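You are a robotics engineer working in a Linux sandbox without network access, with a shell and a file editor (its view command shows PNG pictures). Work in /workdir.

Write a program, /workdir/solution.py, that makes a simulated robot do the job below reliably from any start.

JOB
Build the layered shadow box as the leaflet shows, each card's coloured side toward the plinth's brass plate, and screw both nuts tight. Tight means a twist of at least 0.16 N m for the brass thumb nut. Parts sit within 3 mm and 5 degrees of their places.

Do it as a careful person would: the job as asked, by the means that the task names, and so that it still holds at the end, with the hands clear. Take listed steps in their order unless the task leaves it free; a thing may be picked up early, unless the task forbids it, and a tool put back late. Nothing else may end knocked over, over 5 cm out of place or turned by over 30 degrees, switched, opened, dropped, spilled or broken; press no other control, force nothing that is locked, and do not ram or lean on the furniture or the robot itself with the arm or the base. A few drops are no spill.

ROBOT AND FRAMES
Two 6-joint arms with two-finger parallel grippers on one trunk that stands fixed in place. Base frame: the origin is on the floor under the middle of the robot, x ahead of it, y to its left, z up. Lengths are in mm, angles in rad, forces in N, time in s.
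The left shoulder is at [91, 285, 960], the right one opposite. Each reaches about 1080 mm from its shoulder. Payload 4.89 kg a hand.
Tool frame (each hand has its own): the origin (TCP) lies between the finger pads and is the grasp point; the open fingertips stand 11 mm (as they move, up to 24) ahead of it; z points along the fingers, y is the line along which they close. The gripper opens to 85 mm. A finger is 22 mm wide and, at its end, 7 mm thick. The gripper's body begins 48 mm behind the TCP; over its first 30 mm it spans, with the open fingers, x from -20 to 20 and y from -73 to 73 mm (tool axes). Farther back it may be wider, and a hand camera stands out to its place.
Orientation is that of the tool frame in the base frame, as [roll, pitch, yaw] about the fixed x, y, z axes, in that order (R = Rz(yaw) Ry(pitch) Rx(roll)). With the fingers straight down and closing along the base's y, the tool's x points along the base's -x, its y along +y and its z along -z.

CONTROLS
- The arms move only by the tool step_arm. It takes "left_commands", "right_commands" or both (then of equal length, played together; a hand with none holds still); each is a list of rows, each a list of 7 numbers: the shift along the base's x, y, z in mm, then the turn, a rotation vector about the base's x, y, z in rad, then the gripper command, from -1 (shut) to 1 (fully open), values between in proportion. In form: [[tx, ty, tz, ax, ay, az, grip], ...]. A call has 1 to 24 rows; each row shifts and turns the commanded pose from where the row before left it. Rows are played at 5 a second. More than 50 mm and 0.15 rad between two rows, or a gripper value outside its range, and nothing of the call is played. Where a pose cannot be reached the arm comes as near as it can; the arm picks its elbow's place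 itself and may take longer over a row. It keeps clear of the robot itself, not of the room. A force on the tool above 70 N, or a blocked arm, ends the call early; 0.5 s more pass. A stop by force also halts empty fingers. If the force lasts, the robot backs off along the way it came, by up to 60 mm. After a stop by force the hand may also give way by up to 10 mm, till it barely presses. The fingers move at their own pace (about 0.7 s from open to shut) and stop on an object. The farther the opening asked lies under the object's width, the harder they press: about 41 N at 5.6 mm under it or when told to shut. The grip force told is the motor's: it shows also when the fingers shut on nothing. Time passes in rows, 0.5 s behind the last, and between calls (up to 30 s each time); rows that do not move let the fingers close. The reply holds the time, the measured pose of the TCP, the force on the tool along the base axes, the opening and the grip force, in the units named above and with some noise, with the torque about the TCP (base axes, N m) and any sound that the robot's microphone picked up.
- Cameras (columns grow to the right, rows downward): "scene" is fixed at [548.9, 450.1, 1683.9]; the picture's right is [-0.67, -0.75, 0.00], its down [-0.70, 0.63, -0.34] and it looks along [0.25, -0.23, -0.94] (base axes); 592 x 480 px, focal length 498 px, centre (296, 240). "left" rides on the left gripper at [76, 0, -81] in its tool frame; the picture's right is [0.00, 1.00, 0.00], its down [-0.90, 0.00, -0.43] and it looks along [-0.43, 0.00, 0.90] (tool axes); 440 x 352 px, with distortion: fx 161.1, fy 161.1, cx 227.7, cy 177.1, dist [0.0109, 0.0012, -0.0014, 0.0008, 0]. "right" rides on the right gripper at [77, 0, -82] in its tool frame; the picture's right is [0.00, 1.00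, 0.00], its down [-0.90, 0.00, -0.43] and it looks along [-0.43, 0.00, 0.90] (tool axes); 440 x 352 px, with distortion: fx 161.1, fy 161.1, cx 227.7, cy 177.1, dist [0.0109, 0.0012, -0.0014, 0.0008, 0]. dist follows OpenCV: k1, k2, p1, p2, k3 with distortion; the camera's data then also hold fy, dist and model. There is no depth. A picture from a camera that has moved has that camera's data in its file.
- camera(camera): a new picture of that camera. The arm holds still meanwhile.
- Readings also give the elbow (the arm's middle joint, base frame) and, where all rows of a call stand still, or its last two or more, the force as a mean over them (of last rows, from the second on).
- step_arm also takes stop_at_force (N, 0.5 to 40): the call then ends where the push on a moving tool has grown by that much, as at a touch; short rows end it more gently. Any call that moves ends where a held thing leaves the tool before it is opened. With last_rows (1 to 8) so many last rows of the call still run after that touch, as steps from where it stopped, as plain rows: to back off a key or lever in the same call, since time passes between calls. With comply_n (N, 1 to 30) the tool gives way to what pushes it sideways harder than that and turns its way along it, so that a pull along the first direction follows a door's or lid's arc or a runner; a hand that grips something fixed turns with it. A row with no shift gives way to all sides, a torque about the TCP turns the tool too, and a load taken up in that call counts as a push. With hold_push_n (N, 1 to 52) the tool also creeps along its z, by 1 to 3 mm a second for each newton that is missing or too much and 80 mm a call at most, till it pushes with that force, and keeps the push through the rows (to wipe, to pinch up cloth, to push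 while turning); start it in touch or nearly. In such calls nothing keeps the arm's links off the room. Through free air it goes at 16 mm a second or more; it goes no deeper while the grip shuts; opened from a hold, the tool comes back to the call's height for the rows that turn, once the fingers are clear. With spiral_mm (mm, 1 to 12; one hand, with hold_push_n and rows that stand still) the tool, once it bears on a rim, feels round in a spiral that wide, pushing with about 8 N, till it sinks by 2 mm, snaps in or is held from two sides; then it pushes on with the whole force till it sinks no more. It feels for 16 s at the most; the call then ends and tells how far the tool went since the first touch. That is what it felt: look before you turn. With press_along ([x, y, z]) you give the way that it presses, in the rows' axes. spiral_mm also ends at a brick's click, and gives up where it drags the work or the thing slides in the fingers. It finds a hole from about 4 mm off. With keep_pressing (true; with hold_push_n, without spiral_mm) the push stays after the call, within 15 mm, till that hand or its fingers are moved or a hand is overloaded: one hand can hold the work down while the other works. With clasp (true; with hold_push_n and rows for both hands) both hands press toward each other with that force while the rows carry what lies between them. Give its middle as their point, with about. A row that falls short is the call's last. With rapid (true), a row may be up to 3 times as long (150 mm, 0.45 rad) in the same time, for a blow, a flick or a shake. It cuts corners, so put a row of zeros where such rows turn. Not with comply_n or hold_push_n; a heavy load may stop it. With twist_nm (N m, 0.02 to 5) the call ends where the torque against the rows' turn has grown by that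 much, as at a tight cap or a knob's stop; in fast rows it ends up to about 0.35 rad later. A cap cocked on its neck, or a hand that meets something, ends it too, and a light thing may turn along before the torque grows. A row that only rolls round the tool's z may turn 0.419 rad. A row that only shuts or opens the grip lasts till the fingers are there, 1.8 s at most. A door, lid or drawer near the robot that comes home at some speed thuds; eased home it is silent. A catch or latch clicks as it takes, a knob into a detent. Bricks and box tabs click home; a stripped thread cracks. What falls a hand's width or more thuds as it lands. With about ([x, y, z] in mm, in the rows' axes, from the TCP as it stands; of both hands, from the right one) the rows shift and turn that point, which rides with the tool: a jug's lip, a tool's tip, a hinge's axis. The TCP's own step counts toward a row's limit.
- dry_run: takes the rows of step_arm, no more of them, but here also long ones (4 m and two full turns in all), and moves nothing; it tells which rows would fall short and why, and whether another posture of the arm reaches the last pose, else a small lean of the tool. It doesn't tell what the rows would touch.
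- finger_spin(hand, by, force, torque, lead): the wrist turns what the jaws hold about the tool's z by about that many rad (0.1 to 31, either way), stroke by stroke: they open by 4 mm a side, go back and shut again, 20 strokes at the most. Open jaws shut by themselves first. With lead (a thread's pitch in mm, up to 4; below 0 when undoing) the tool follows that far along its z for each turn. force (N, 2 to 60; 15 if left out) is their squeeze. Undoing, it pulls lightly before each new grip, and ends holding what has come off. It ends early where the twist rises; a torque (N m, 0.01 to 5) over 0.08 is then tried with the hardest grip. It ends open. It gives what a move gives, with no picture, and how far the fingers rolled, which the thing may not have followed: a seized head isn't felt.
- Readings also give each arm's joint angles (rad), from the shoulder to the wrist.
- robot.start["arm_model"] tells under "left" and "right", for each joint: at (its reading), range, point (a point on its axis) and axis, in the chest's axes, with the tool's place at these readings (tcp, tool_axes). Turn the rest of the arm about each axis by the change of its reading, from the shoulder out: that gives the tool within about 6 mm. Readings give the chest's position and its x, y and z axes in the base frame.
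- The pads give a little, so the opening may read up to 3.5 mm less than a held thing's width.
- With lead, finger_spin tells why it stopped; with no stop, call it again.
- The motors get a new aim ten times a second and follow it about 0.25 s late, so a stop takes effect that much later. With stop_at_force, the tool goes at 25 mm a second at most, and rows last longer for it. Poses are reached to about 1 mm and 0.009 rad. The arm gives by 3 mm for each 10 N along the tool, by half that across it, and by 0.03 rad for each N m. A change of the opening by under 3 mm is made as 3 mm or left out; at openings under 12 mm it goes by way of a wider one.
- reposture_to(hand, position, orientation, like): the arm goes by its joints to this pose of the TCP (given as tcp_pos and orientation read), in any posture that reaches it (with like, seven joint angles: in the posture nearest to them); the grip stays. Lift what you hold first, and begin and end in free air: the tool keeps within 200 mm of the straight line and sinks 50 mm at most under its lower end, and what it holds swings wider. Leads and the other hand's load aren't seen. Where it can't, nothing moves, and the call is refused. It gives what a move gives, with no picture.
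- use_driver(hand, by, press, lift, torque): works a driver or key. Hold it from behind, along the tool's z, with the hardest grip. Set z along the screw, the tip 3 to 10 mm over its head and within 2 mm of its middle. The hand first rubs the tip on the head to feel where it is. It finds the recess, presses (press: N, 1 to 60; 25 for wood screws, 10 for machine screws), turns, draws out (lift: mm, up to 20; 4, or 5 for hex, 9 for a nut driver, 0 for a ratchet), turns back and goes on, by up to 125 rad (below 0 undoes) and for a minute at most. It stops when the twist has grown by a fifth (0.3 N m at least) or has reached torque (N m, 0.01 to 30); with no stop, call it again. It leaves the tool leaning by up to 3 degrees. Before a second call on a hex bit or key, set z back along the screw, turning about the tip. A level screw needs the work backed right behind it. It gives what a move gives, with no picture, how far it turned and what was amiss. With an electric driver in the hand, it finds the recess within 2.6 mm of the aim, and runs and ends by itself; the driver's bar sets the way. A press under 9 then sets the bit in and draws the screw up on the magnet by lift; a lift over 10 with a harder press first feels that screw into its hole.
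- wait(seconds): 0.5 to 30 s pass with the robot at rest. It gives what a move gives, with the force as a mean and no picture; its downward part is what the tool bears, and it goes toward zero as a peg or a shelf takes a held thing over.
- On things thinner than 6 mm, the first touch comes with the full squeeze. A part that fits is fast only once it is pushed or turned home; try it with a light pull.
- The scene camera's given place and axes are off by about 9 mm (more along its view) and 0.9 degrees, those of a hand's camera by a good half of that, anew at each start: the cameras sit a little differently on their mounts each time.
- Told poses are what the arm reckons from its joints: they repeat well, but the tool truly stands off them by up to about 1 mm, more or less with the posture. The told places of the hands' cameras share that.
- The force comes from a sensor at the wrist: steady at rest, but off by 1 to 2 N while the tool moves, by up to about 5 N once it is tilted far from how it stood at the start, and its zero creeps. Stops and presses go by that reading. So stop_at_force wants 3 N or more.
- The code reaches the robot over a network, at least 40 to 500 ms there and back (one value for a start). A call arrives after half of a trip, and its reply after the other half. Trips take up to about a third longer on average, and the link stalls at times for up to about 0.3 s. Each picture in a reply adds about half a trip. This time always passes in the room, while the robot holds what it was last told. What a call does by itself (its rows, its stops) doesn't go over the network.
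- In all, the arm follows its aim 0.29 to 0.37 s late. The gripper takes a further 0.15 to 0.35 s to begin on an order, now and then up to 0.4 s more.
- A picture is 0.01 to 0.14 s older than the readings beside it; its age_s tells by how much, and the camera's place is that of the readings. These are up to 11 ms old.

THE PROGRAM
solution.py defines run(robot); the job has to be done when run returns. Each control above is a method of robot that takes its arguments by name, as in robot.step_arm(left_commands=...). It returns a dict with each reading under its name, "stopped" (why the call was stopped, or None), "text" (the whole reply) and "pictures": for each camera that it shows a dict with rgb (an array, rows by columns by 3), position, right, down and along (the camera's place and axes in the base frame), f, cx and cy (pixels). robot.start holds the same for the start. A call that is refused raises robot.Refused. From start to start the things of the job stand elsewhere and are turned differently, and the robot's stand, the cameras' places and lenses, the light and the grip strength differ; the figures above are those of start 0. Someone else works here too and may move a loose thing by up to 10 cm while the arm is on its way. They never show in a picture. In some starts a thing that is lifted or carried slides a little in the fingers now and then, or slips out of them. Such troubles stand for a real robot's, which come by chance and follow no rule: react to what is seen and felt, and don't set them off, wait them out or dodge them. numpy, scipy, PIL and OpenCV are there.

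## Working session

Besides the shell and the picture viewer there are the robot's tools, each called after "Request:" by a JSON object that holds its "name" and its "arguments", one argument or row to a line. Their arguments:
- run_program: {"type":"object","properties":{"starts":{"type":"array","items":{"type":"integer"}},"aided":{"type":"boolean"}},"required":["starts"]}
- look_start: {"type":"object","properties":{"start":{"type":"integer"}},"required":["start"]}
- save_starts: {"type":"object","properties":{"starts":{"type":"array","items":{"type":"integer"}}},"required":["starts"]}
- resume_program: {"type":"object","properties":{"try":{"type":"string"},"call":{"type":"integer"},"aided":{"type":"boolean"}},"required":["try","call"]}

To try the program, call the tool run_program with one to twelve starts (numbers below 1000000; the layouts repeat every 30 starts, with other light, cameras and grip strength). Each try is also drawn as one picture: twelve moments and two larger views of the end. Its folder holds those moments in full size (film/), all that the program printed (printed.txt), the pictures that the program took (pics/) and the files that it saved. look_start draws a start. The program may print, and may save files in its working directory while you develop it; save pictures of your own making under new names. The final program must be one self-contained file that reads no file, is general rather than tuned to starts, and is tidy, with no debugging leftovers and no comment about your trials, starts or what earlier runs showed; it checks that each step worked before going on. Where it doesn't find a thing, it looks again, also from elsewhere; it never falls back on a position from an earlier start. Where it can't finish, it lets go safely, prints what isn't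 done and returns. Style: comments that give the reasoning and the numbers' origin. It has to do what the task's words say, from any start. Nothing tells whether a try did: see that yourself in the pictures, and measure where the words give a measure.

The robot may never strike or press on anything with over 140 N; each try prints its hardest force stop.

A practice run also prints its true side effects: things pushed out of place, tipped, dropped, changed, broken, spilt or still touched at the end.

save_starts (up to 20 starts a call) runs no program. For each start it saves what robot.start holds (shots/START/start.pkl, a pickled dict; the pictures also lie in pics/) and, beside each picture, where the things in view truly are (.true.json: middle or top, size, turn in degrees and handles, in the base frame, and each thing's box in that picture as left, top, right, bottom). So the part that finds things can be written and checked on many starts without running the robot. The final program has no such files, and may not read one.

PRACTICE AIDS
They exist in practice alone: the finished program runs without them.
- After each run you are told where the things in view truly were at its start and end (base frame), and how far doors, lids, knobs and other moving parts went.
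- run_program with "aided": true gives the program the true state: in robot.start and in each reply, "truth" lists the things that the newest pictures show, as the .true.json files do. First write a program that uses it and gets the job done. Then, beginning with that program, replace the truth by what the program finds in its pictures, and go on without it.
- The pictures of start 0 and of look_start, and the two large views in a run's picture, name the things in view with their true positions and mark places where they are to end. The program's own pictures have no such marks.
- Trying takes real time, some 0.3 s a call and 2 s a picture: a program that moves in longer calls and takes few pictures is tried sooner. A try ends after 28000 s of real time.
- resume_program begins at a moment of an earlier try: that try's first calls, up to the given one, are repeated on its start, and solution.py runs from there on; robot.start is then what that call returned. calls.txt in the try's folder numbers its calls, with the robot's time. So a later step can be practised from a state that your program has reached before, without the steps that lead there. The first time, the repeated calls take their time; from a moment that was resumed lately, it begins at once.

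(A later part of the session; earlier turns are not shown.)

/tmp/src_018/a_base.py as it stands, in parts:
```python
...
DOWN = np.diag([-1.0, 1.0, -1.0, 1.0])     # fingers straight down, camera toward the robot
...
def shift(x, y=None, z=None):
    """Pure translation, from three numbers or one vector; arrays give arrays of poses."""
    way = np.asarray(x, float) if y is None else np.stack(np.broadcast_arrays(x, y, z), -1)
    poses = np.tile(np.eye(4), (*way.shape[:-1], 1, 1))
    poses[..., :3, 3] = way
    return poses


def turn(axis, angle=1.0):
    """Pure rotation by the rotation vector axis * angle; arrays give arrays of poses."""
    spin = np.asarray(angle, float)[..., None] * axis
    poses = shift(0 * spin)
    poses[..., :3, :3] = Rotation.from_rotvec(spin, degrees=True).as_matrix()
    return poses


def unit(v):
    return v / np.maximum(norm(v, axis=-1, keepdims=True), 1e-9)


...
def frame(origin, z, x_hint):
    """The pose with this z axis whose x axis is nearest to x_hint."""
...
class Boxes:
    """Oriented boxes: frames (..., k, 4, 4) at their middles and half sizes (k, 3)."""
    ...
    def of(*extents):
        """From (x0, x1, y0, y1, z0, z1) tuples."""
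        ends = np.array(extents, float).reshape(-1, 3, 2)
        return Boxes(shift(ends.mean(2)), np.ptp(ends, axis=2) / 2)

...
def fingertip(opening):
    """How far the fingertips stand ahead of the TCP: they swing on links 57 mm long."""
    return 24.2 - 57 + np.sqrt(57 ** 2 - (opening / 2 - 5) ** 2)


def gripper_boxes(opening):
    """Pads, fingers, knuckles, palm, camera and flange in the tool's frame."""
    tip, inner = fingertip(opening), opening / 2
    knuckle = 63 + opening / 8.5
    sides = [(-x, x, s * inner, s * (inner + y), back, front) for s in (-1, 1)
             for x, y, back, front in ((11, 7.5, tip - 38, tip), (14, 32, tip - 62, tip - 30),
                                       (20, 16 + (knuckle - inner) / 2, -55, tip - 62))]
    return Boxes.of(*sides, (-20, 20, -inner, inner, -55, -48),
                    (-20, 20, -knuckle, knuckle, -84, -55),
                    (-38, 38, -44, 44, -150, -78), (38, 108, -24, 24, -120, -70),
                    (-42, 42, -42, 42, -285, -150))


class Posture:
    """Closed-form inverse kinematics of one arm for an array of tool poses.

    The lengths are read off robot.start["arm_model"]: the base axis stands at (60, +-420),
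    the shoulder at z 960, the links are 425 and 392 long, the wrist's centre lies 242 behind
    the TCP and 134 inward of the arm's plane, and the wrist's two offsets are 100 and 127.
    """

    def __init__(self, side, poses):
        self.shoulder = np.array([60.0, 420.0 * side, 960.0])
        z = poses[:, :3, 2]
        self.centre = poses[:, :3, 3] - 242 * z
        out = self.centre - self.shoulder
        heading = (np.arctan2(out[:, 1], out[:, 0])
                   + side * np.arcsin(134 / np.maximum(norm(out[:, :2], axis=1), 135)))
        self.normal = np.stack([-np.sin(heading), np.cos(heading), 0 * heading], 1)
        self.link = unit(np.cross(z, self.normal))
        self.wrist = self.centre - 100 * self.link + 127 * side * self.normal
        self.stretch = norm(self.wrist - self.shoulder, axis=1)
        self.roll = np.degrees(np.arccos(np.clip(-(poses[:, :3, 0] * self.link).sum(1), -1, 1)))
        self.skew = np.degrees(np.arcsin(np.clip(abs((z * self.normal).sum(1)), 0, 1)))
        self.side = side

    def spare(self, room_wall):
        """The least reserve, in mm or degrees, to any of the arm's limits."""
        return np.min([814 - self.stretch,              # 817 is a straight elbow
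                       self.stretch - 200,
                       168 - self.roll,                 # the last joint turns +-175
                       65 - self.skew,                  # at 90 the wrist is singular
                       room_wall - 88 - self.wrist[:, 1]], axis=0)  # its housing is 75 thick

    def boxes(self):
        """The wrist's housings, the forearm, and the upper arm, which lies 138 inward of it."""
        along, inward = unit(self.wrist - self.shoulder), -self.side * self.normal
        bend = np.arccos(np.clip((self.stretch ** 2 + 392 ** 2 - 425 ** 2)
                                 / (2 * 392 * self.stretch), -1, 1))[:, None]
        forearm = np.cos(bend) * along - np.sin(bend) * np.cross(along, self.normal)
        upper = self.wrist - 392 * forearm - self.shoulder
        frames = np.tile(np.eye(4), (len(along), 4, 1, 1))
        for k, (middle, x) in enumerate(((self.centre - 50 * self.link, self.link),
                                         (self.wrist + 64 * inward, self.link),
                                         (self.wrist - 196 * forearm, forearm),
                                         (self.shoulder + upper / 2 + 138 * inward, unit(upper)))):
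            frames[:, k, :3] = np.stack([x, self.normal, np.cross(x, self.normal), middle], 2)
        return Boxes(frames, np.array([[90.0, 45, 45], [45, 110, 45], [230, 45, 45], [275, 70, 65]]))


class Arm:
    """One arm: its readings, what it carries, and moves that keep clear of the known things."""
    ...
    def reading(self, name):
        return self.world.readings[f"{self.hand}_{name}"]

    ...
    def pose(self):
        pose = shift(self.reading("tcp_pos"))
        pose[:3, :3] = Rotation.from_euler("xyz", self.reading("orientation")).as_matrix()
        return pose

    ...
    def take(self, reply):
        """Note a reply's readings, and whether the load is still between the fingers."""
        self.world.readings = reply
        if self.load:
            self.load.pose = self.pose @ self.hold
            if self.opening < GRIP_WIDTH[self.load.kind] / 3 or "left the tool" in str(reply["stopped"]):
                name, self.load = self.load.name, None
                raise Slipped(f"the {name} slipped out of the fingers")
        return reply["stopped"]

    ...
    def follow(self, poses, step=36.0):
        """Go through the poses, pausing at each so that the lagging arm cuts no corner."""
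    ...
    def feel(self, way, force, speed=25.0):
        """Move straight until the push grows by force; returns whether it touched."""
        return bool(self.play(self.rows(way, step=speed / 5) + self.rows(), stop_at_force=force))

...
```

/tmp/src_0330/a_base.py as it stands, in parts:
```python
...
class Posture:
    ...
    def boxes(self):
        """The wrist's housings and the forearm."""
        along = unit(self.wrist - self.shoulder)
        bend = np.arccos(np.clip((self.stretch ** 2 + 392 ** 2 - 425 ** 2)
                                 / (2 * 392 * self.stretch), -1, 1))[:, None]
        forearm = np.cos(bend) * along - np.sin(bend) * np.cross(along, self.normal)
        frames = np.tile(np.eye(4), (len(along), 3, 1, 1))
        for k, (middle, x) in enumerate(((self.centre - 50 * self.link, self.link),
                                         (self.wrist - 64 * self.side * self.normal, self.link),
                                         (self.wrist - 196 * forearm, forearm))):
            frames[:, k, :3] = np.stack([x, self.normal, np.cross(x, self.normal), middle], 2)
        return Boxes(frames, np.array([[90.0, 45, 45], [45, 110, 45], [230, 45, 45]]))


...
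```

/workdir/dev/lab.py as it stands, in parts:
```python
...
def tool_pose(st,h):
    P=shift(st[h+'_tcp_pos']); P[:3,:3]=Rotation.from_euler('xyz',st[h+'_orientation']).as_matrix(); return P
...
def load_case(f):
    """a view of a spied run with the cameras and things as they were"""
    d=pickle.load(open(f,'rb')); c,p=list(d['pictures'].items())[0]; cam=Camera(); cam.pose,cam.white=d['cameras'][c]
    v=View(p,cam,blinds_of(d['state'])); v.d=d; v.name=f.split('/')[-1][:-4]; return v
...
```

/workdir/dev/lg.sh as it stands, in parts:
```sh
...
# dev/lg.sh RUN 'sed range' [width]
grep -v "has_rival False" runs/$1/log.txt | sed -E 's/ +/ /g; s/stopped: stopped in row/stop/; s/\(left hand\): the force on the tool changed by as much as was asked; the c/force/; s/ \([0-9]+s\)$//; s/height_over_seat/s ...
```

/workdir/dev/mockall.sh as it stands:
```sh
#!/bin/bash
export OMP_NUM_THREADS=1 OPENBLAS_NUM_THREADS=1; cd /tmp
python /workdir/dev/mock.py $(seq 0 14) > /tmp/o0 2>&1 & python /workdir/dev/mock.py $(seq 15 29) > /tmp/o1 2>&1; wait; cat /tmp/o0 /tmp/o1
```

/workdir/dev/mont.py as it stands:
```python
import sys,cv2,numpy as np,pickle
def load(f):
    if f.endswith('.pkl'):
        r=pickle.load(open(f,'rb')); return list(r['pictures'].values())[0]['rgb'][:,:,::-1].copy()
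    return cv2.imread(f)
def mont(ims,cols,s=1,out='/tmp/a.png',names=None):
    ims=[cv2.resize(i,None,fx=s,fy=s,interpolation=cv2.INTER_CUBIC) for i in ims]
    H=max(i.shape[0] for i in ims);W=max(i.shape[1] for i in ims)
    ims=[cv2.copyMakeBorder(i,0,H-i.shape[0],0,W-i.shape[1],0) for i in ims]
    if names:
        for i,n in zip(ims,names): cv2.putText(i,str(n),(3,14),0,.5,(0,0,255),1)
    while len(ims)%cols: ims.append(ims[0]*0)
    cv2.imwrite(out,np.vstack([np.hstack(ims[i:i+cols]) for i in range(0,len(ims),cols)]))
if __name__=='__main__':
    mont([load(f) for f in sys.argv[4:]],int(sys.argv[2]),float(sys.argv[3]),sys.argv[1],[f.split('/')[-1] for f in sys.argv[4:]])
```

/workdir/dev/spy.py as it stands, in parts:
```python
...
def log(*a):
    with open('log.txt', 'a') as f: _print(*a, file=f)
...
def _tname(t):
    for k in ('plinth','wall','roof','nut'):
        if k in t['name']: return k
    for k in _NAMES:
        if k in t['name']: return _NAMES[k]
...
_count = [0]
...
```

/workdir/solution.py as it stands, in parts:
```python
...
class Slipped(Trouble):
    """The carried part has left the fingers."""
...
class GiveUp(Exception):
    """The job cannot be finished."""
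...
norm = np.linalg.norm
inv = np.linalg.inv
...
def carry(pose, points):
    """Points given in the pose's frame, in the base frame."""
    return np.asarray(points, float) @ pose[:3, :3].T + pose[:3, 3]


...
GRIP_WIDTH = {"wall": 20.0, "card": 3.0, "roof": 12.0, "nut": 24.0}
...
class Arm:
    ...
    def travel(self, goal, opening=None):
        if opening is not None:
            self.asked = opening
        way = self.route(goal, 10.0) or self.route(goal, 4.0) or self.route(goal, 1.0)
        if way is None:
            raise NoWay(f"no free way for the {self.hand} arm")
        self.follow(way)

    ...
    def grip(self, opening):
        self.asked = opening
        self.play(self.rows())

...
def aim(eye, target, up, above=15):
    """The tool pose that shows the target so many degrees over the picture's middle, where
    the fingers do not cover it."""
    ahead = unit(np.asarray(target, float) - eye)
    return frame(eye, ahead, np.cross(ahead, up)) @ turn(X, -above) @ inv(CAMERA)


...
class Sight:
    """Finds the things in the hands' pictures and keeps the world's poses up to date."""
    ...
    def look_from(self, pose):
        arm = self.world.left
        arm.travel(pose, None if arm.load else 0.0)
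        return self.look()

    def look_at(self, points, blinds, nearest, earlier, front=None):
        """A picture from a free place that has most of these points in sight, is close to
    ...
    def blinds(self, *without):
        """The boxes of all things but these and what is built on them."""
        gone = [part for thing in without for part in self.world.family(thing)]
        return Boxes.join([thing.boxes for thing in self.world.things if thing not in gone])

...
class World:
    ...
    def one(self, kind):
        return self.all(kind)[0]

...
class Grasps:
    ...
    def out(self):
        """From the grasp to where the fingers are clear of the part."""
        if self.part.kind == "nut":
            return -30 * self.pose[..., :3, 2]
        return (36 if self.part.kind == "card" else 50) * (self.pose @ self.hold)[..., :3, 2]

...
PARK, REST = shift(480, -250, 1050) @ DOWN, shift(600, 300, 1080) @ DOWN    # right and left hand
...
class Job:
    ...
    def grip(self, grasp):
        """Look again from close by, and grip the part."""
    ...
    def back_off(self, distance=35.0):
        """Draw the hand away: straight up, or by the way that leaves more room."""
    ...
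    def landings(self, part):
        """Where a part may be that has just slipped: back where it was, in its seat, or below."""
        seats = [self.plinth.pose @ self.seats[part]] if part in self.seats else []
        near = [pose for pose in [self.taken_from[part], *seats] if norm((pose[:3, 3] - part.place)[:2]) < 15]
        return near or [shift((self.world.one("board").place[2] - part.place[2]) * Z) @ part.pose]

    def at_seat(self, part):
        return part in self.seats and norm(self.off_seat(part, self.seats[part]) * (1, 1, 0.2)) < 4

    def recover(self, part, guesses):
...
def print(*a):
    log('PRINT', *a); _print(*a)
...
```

View /workdir/runs/018_start181/film.png

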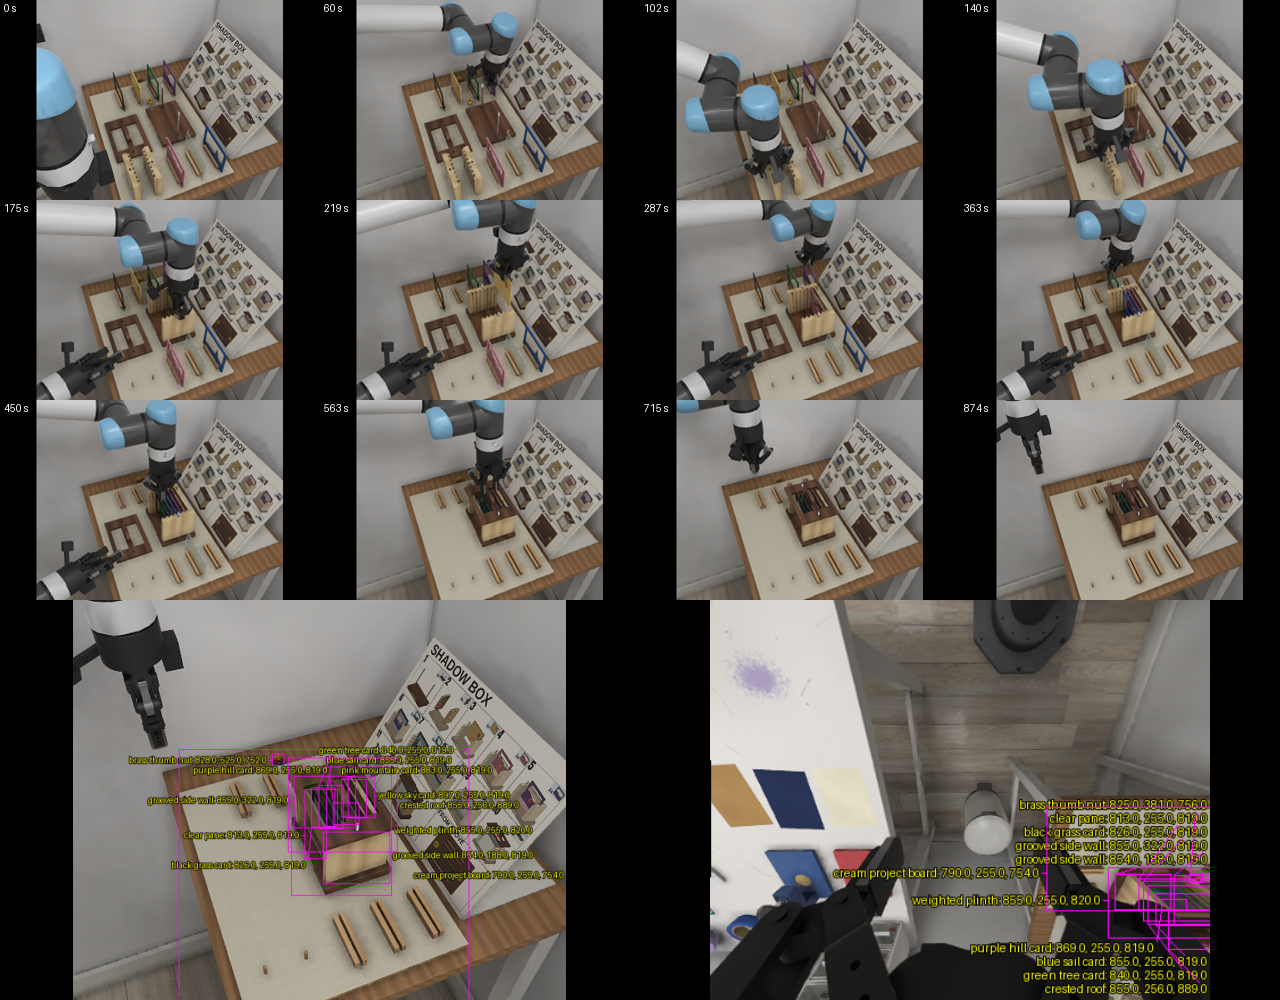

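```bash
cd /workdir && cat > /tmp/probe.py <<'EOF'

class W:
    room_wall=605; things=[]
def run(robot):
    w=W(); w.robot=robot; w.readings=robot.start; a=Arm(w,'left'); a.asked=32.
    np.set_printoptions(precision=1,suppress=True)
    for yaw in (0,45,90,135,180):
        R=turn(Z,yaw)@DOWN; out=[]
        x0=450 if yaw>100 else 490
        a.follow([shift(x0,250,900)@R])
        for h in (-15,40,60,70,76,84,100,125,150,190,230):
            a.follow([shift(x0,250,740-h)@R])
            t=a.feel((590-x0)*X,4,speed=20.)
            f=np.array(a.reading('ft_force')); x=a.pose[0,3]
            out.append((h,round(590-x,1),int(t)))
            a.follow([shift(x0,250,740-h)@R])
        print(yaw,out)
        a.follow([shift(x0,250,900)@R])
EOF
cat src/a_base.py /tmp/probe.py > solution.py
```

```text
(no output)
```

Request:
{"name": "run_program", "arguments": {
  "starts": [0],
  "aided": true
}}

```text
start 0: the program crashed; ended at 360 s after 146 calls; force stops 1, the hardest at 70 N; side effects: none; picture: runs/019_start0/film.png
truly, at the start (base frame, mm): weighted plinth middle [855.0, 255.0, 820.0], turned -90.0 degrees; grooved side wall middle [719.0, 73.0, 799.0], turned 180.0 degrees; grooved side wall middle [659.0, 73.0, 799.0], turned 0.0 degrees; yellow sky card middle [790.0, 437.0, 799.0], turned -90.0 degrees; pink mountain card middle [795.0, 73.0, 799.0], turned -90.0 degrees; purple hill card middle [930.0, 437.0, 799.0], turned -90.0 degrees; blue sail card middle [930.0, 73.0, 799.0], turned -90.0 degrees; green tree card middle [860.0, 437.0, 799.0], turned -90.0 degrees; black grass card middle [720.0, 437.0, 799.0], turned -90.0 degrees; clear pane middle [862.0, 73.0, 799.0], turned -90.0 degrees; crested roof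 middle [694.0, 255.0, 768.0], turned -90.0 degrees; brass thumb nut middle [635.0, 559.0, 747.0], turned 175.0 degrees; brass thumb nut middle [822.0, 420.0, 756.0], turned 10.0 degrees
truly, at the end (base frame, mm): weighted plinth middle [855.0, 255.0, 820.0], turned -90.0 degrees; grooved side wall middle [719.0, 73.0, 799.0], turned 180.0 degrees; grooved side wall middle [659.0, 73.0, 799.0], turned 0.0 degrees; yellow sky card middle [790.0, 437.0, 799.0], turned -90.0 degrees; pink mountain card middle [795.0, 73.0, 799.0], turned -90.0 degrees; purple hill card middle [930.0, 437.0, 799.0], turned -90.0 degrees; blue sail card middle [930.0, 73.0, 799.0], turned -90.0 degrees; green tree card middle [860.0, 437.0, 799.0], turned -90.0 degrees; black grass card middle [720.0, 437.0, 799.0], turned -90.0 degrees; clear pane middle [862.0, 73.0, 799.0], turned -90.0 degrees; crested roof middle [694.0, 255.0, 768.0], turned -90.0 degrees; brass thumb nut middle [635.0, 559.0, 747.0], turned 175.0 degrees; brass thumb nut middle [822.0, 420.0, 756.0], turned 10.0 degrees; cream project board middle [790.0, 255.0, 754.0], turned -90.0 degrees
0 [(-15, np.float64(11.0), 1), (40, np.float64(17.0), 1), (60, np.float64(18.1), 1), (70, np.float64(19.4), 1), (76, np.float64(33.0), 1), (84, np.float64(52.2), 1), (100, np.float64(52.8), 1), (125, np.float64(53.0), 1), (150, np.float64(37.5), 1), (190, np.float64(42.3), 1), (230, np.float64(51.0), 1)]
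45 [(-15, np.float64(24.8), 1), (40, np.float64(46.1), 1), (60, np.float64(51.4), 1), (70, np.float64(54.3), 1), (76, np.float64(54.4), 1), (84, np.float64(54.9), 1), (100, np.float64(54.1), 1), (125, np.float64(48.5), 1), (150, np.float64(36.6), 1), (190, np.float64(34.5), 1), (230, np.float64(50.0), 1)]
90 [(-15, np.float64(27.7), 1), (40, np.float64(53.1), 1), (60, np.float64(60.9), 1), (70, np.float64(65.8), 1), (76, np.float64(65.1), 1), (84, np.float64(66.4), 1), (100, np.float64(66.0), 1), (125, np.float64(37.0), 1), (150, np.float64(36.1), 1), (190, np.float64(37.1), 1), (230, np.float64(39.1), 1)]
135 [(-15, np.float64(24.6), 1), (40, np.float64(46.2), 1), (60, np.float64(50.9), 1), (70, np.float64(54.8), 1), (76, np.float64(54.6), 1), (84, np.float64(68.7), 1), (100, np.float64(76.1), 1), (125, np.float64(75.9), 1), (150, np.float64(36.9), 1), (190, np.float64(38.3), 1), (230, np.float64(37.5), 1)]
Traceback (most recent call last):
  File "solution.py", line 460, in run
    a.follow([shift(x0,250,740-h)@R])
    ~~~~~~~~^^^^^^^^^^^^^^^^^^^^^^^^^
  File "solution.py", line 415, in follow
    raise NoWay(f"the {self.hand} arm fell short of its goal")
<run_path>.NoWay: the left arm fell short of its goal
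```

```bash
cd /workdir && cat > /tmp/probe.py <<'EOF'

class W:
    room_wall=605; things=[]
def run(robot):
    w=W(); w.robot=robot; w.readings=robot.start; a=Arm(w,'left'); a.asked=32.
    for yaw,hs in ((90,(-21,-18,-15,-12,-8,-4,0,5,10,15,20,30)),(0,(-15,-5,5,15,25,35,50))):
        R=turn(Z,yaw)@DOWN; out=[]; x0=520
        a.follow([shift(x0,250,900)@R])
        for h in hs:
            a.follow([shift(x0,250,740-h)@R])
            t=a.feel((590-x0)*X,4,speed=10.)
            out.append((h,round(float(590-a.pose[0,3]),1)))
            a.follow([shift(x0,250,740-h)@R])
        print(yaw,a.opening,out)
        a.follow([shift(x0,250,900)@R])
EOF
cat src/a_base.py /tmp/probe.py > solution.py
```

```text
(no output)
```

Request:
{"name": "run_program", "arguments": {
  "starts": [0],
  "aided": true
}}

```text
start 0: the program ran to its end; ended at 188 s after 70 calls; force stops 0; side effects: none; picture: runs/020_start0/film.png
truly, at the start (base frame, mm): weighted plinth middle [855.0, 255.0, 820.0], turned -90.0 degrees; grooved side wall middle [719.0, 73.0, 799.0], turned 180.0 degrees; grooved side wall middle [659.0, 73.0, 799.0], turned 0.0 degrees; yellow sky card middle [790.0, 437.0, 799.0], turned -90.0 degrees; pink mountain card middle [795.0, 73.0, 799.0], turned -90.0 degrees; purple hill card middle [930.0, 437.0, 799.0], turned -90.0 degrees; blue sail card middle [930.0, 73.0, 799.0], turned -90.0 degrees; green tree card middle [860.0, 437.0, 799.0], turned -90.0 degrees; black grass card middle [720.0, 437.0, 799.0], turned -90.0 degrees; clear pane middle [862.0, 73.0, 799.0], turned -90.0 degrees; crested roof middle [694.0, 255.0, 768.0], turned -90.0 degrees; brass thumb nut middle [635.0, 559.0, 747.0], turned 175.0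 degrees; brass thumb nut middle [822.0, 420.0, 756.0], turned 10.0 degrees
truly, at the end (base frame, mm): weighted plinth middle [855.0, 255.0, 820.0], turned -90.0 degrees; grooved side wall middle [719.0, 73.0, 799.0], turned -180.0 degrees; grooved side wall middle [659.0, 73.0, 799.0], turned 0.0 degrees; yellow sky card middle [790.0, 437.0, 799.0], turned -90.0 degrees; pink mountain card middle [795.0, 73.0, 799.0], turned -90.0 degrees; purple hill card middle [930.0, 437.0, 799.0], turned -90.0 degrees; blue sail card middle [930.0, 73.0, 799.0], turned -90.0 degrees; green tree card middle [860.0, 437.0, 799.0], turned -90.0 degrees; black grass card middle [720.0, 437.0, 799.0], turned -90.0 degrees; clear pane middle [862.0, 73.0, 799.0], turned -90.0 degrees; crested roof middle [694.0, 255.0, 768.0], turned -90.0 degrees; brass thumb nut middle [635.0, 559.0, 747.0], turned 175.0 degrees; brass thumb nut middle [822.0, 420.0, 756.0], turned 10.0 degrees; cream project board middle [790.0, 255.0, 754.0], turned -90.0 degrees
90 31.5 [(-21, 6.0), (-18, 18.6), (-15, 27.1), (-12, 28.9), (-8, 29.3), (-4, 29.2), (0, 29.5), (5, 29.3), (10, 30.1), (15, 30.8), (20, 38.0), (30, 49.4)]
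0 31.5 [(-15, 11.3), (-5, 11.2), (5, 11.2), (15, 12.1), (25, 14.5), (35, 16.7), (50, 16.9)]
```

```bash
cd /workdir && python - <<'EOF'
p='src/a_base.py'; s=open(p).read()
a=s.index("def gripper_boxes"); b=s.index("class Posture")
s=s[:a]+'''def gripper_boxes(opening):
    """Pads, finger links, knuckles, palm, camera, its bracket and flange in the tool's frame.
    The sizes were found by touching the table's edge."""
    tip, inner = fingertip(opening), opening / 2
    knuckle = 63 + opening / 8.5
    sides = [(-x, x, s * inner, s * (inner + y), back, front) for s in (-1, 1)
             for x, y, back, front in ((11, 7.5, tip - 38, tip), (8, 13.5, tip - 42, tip - 6),
                                       (16, 36, tip - 62, tip - 41),
                                       (20, 18 + (knuckle - inner) / 2, -55, tip - 62))]
    return Boxes.of(*sides, (-20, 20, -inner, inner, -55, -48),
                    (-20, 20, -knuckle, knuckle, -84, -55),
                    (-38, 38, -38, 38, -150, -75), (38, 108, -24, 24, -125, -70),
                    (-54, -38, -17, 17, -125, -78), (-42, 42, -42, 42, -285, -150))


'''+s[b:]
open(p,'w').write(s)
EOF
cat > /tmp/a.py <<'EOF'
exec(open('/workdir/dev/lab.py').read())
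for n in (69,70,72):
    v=load_case(glob.glob(f'runs/018_start198/{n:03d}_*.pkl')[0]); print(n,v.name,v.d['state']['left_tcp_pos'],v.d['state']['left_joint angles'], tool_pose(v.d['state'],'left')[:3,:3].T.round(2).tolist())
d=pickle.load(open('shots/0/start.pkl','rb'))
print([ (j['range']) for j in d['arm_model']['left']['joints']] if 'joints' in d['arm_model']['left'] else d['arm_model']['left'])
EOF
python /tmp/a.py; grep -n "^3[0-2][0-9] " runs/018_start198/calls.txt | awk '$2>745 && $2<770'; (dev/mockall.sh > /tmp/mock.txt 2>&1 &)
```

```text
69 069_look_closely_left [705.8, 233.2, 841.8] [0.222, 0.606, 0.0, 1.852, 2.869, 1.969, 0.155] [[-0.89, 0.05, -0.45], [-0.09, 0.95, 0.29], [0.45, 0.3, -0.85]]
70 070_look_closely_left [668.3, 264.9, 851.3] [0.044, 0.642, 0.0, 2.22, 3.761, 1.592, 0.178] [[-0.62, -0.15, -0.77], [-0.08, 0.99, -0.13], [0.78, -0.01, -0.62]]
72 072_confirm_left [626.3, 255.2, 774.2] [0.091, 1.246, 0.0, 2.093, 4.763, 1.658, 0.002] [[-0.15, 0.01, -0.99], [0.0, 1.0, 0.01], [0.99, -0.0, -0.15]]
{'at': [-0.2234, -0.21747, 0.0, 2.01551, 1.79769, 1.5708, -0.2234], 'range': [[-2.96706, 2.96706], [-1.65806, 1.95477], [0.0, 0.0], [0.03491, 2.86234], [-1.15192, 4.76475], [-2.96706, 2.96706], [-3.05433, 3.05433]], 'point': [[60.0, 420.0, 0.0], [90.6, 285.4, 0.0], [90.6, 285.4, 0.0], [-27.9, 392.9, 415.0], [344.6, 477.5, 326.7], [372.7, 353.6, 326.7], [470.2, 375.8, 226.6]], 'axis': [[0.0, 0.0, -1.0], [-0.2216, 0.9751, 0.0], [0.0, 0.0, 0.0], [-0.2216, 0.9751, 0.0], [0.2216, -0.9751, 0.0], [0.9751, 0.2216, -0.0004], [0.0004, 0.0001, 1.0]], 'slides': [False, False, False, False, False, False, False], 'tcp': [470.1, 375.8, 84.6], 'tool_axes': [[-1.0, 0.0, 0.0004], [0.0, 1.0, -0.0001], [-0.0004, -0.0001, -1.0]]}
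310:310 745.9 s step_arm
311:311 747.5 s step_arm
312:312 749.6 s step_arm
313:313 749.8 s camera
314:314 752.5 s step_arm
315:315 752.7 s camera
316:316 757.4 s step_arm
317:317 758.4 s step_arm
318:318 760.0 s step_arm
319:319 761.2 s step_arm
320:320 763.4 s step_arm
321:321 763.6 s camera
322:322 766.0 s step_arm
323:323 766.2 s camera
```

```bash
cd /workdir && sleep 200; cat /tmp/mock.txt | cut -c1-200 | grep -v "| OK"; grep -c "| OK" /tmp/mock.txt; python - <<'EOF'
p='src/a_base.py'; s=open(p).read()
def sub(old,new,cnt=1):
    global s
    assert s.count(old)>=1, old
    s=s.replace(old,new,cnt)
sub('''        self.side = side

    def spare''','''        along = unit(self.wrist - self.shoulder)
        bend = np.arccos(np.clip((self.stretch ** 2 + 392 ** 2 - 425 ** 2)
                                 / (2 * 392 * self.stretch), -1, 1))[:, None]
        self.forearm = np.cos(bend) * along - np.sin(bend) * np.cross(along, self.normal)
        self.fold = 90 + np.degrees(np.arctan2(-(self.forearm * self.link).sum(1),
                                               (np.cross(self.forearm, self.normal) * self.link).sum(1)))
        self.inward = -side * self.normal

    def spare''')
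sub('''                       65 - self.skew, ''','''                       178 - self.fold,                # the wrist's first joint ends at 183
                       65 - self.skew, ''')
a=s.index("        along, inward = unit(self.wrist"); b=s.index("        frames = np.tile(np.eye(4), (len(along)")
s=s[:a]+'''        forearm, inward = self.forearm, self.inward
        upper = self.wrist - 392 * forearm - self.shoulder
'''+s[b:]
sub("(len(along), 4, 1, 1)","(len(forearm), 4, 1, 1)")
open(p,'w').write(s)
EOF
cat > /tmp/a.py <<'EOF'
exec(open('/workdir/dev/lab.py').read())
for n in (3,20,69,70,72):
    d=pickle.load(open(glob.glob(f'runs/018_start198/{n:03d}_*.pkl')[0],'rb')); print(np.degrees(d['state']['left_joint angles'][4])-90, Posture(1,tool_pose(d['state'],'left')[None]).fold)
EOF
python /tmp/a.py; for f in runs/01[0-8]_start*/log.txt; do grep -H -B1 -A1 -E "left the tool|## slip" $f | sed -E 's/ +/ /g; s/stopped: stopped in row/row/; s/\(left hand\): the held thing left the tool[^t]*the commanded pose is now the//' | grep -E "row|slip" | tr '\n' ' ' | sed -E 's/runs\/[0-9a-z_]*\/log.txt[-:]//2g; s/PRINT Trying again, because//g; s/out of the fingers//g'| cut -c1-330; echo; done | grep -v '^$'
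```

```text
0
83.31973302707402 [83.28]
13.418882021113589 [13.38]
74.3815914230332 [74.37]
125.48942674870261 [125.5]
182.8997978208111 [182.82]
runs/011_start37/log.txt: ## slip wall call t 84.6..86.3 from [719.1 73. 890.1] at [725.5 119.6 924.5] stopped in row 4  measured one the second wall: the wall slipped  
runs/011_start47/log.txt: ## slip clear pane call t 296.1..297.8 from [860.6 76.3 856.5] at [860.7 76.4 882.1] stopped in row 4  measured one the clear pane: the clear pane slipped  
runs/011_start49/log.txt: ## slip green card call t 238.4..240.0 from [859.7 534.3 857. ] at [859.4 534.5 883.2] stopped in row 4  measured one the green card: the green card slipped  
runs/011_start51/log.txt: ## slip black card call t 299.5..302.2 from [720.2 432.3 882.8] at [826.8 249.6 985.7] stopped in row 10  measured one the black card: the black card slipped  
runs/015_start111/log.txt: t=320.4 row 10  tcp [802.5 264.7 894.4] 
runs/015_start97/log.txt: t=162.4 row 5  tcp [726.5 72.6 965.8]  the wall slipped . 
runs/015_start98/log.txt: t=240.8 row 8  tcp [806.5 309.7 899. ] 
runs/016_start121/log.txt: t=283.7 row 11  tcp [882.3 254.6 941.3]  the pink card slipped . 
runs/016_start124/log.txt- the wall slipped .  t=112.2 row 6  tcp [838.8 271.2 930.8] PRINT Stopped, because the left arm was stopped in row 6  measured one. Not fitted: wall, wall, yellow card, pink card, purple card, blue card, green card, black card, clear pane, roof, nut, nut. 
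runs/016_start128/log.txt: t=519.8 row 13  tcp [670.3 308.1 806.1] 
runs/016_start139/log.txt: t=227.4 row 4  tcp [795.2 172.7 877.8]  the pink card slipped .  t=347.8 row 4  tcp [845.5 533.6 985.1]  the green card slipped . 
runs/018_start197/log.txt: t=97.5 row 5  tcp [656.9 76.8 884.3]  the wall slipped .  t=134.9 row 10  tcp [853.1 326.3 963.7] 
```

```bash
cd /workdir && cat > dev/drop.py <<'EOF'

# ---- development only: lets parts fall at a random moment of the carry, to practise the recovery
_dice = np.random.default_rng(int(time.time() * 1000) % 2 ** 31)
_armed = [None]
_play = Arm.play
def play(self, rows, **options):
    if _armed[0] is not None and self.load is _armed[0] and len(rows) > 6 and not options and self.hand == 'left':
        _armed[0] = None
        k = int(_dice.integers(1, len(rows) - 1)); self.asked = GRIP_WIDTH[self.load.kind] + 9
        rows = [list(r) for r in rows[:k + 2]]
        for r in rows[k - 1:]: r[6] = self.asked / 42.5 - 1
        load, self.load = self.load, None
        _play(self, rows + self.rows() * 2); load.pose = self.pose @ self.hold
        log('DROP', load.name, 'row', k, 'foot', load.place)
        raise Slipped(f'the {load.name} was dropped')
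    return _play(self, rows, **options)
Arm.play = play
_take_part = Job.take
def _take2(self, grasp):
    _take_part(self, grasp)
    if WANT(grasp.part): _armed[0] = grasp.part
Job.take = _take2
EOF
cat > dev/collect.py <<'EOF'

_mode = 'wall' if _dice.random() < 0.2 else 'card'
_drops = []
def WANT(part):
    p = {'wall': 1.0 if _mode == 'wall' else 0, 'card': 0.7 if part.name in ('yellow card', 'clear pane') else 0.4}.get(part.kind, 0)
    return part not in _drops and _dice.random() < p
Sight.find_nuts = lambda *a: None
Job.drag_plinth = lambda *a: None
def attempt(self, step, part):
    if part.kind == 'roof' or (_mode == 'wall' and part.kind == 'card'): raise GiveUp('collected')
    for _ in range(3):
        try: return step(part)
        except Slipped: break
        except Trouble: self.recover(part, [part.pose])
    _drops.append(part); w = self.world; S = self.sight
    guess = self.landings(part)[-1]; self.arm.grip(20.); self.back_off(); part.pose = guess
    self.helper.travel(PARK)
    b = w.one('board').pose
    def wide(y): return S.look_from(aim(carry(b, (-120, y, 380)), carry(b, (30, y * 1.2, 20)), -X))
    y = float(np.clip(carry(inv(b), guess[:3, 3])[1], -130, 130))
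    views = [wide(y - 70), wide(y + 70)]
    t = min((t for t in _truth if _tname(t) == part.name), key=lambda t: norm(t['centre'] - guess[:3, 3]) - 500 * (t['tilt'] > 5), default=None)
    log('FALLEN', part.name, 'first', _count[0] - 2, t and (t['centre'], t['yaw'], t['tilt']))
    if t:
        c = np.array(t['centre'], float)
        part.pose = shift(c) @ turn(Z, t['yaw']) @ turn(X, t['tilt']) @ shift(0, 0, -50)
        pts = c + np.random.default_rng(0).uniform(-1, 1, (40, 3)) * (45, 45, 2) + (0, 0, 8)
        def close():
            for _ in range(3): views.extend(S.look_at(pts, S.blinds(part), 230, views[2:]))
        close()
        if t['tilt'] < 5 and self.at_seat(part): w.built[part] = self.seats[part]
    else: part.pose = shift(0, 0, -500) @ part.pose
Job.attempt = attempt
EOF
cat /tmp/mock.txt | cut -c1-200 | grep -v "| OK"; grep -c "| OK" /tmp/mock.txt; dev/build.sh dev/spy.py dev/drop.py dev/collect.py; cat dev/build.sh; python -c "exec(open('solution.py').read())"
```

```text
== start 6 | Stopped, because a nut lies where the fingers cannot get at it. Not fitted: nut, nut. | sim 297.7 calls 125 cpu 16.9
29
2238 solution.py
#!/bin/bash
# dev/build.sh [extra files]: writes solution.py
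cd /workdir; cat src/a_base.py src/b_vision.py src/b_sight.py src/c_job.py "$@" > solution.py; python -m py_compile solution.py && wc -l solution.py
```

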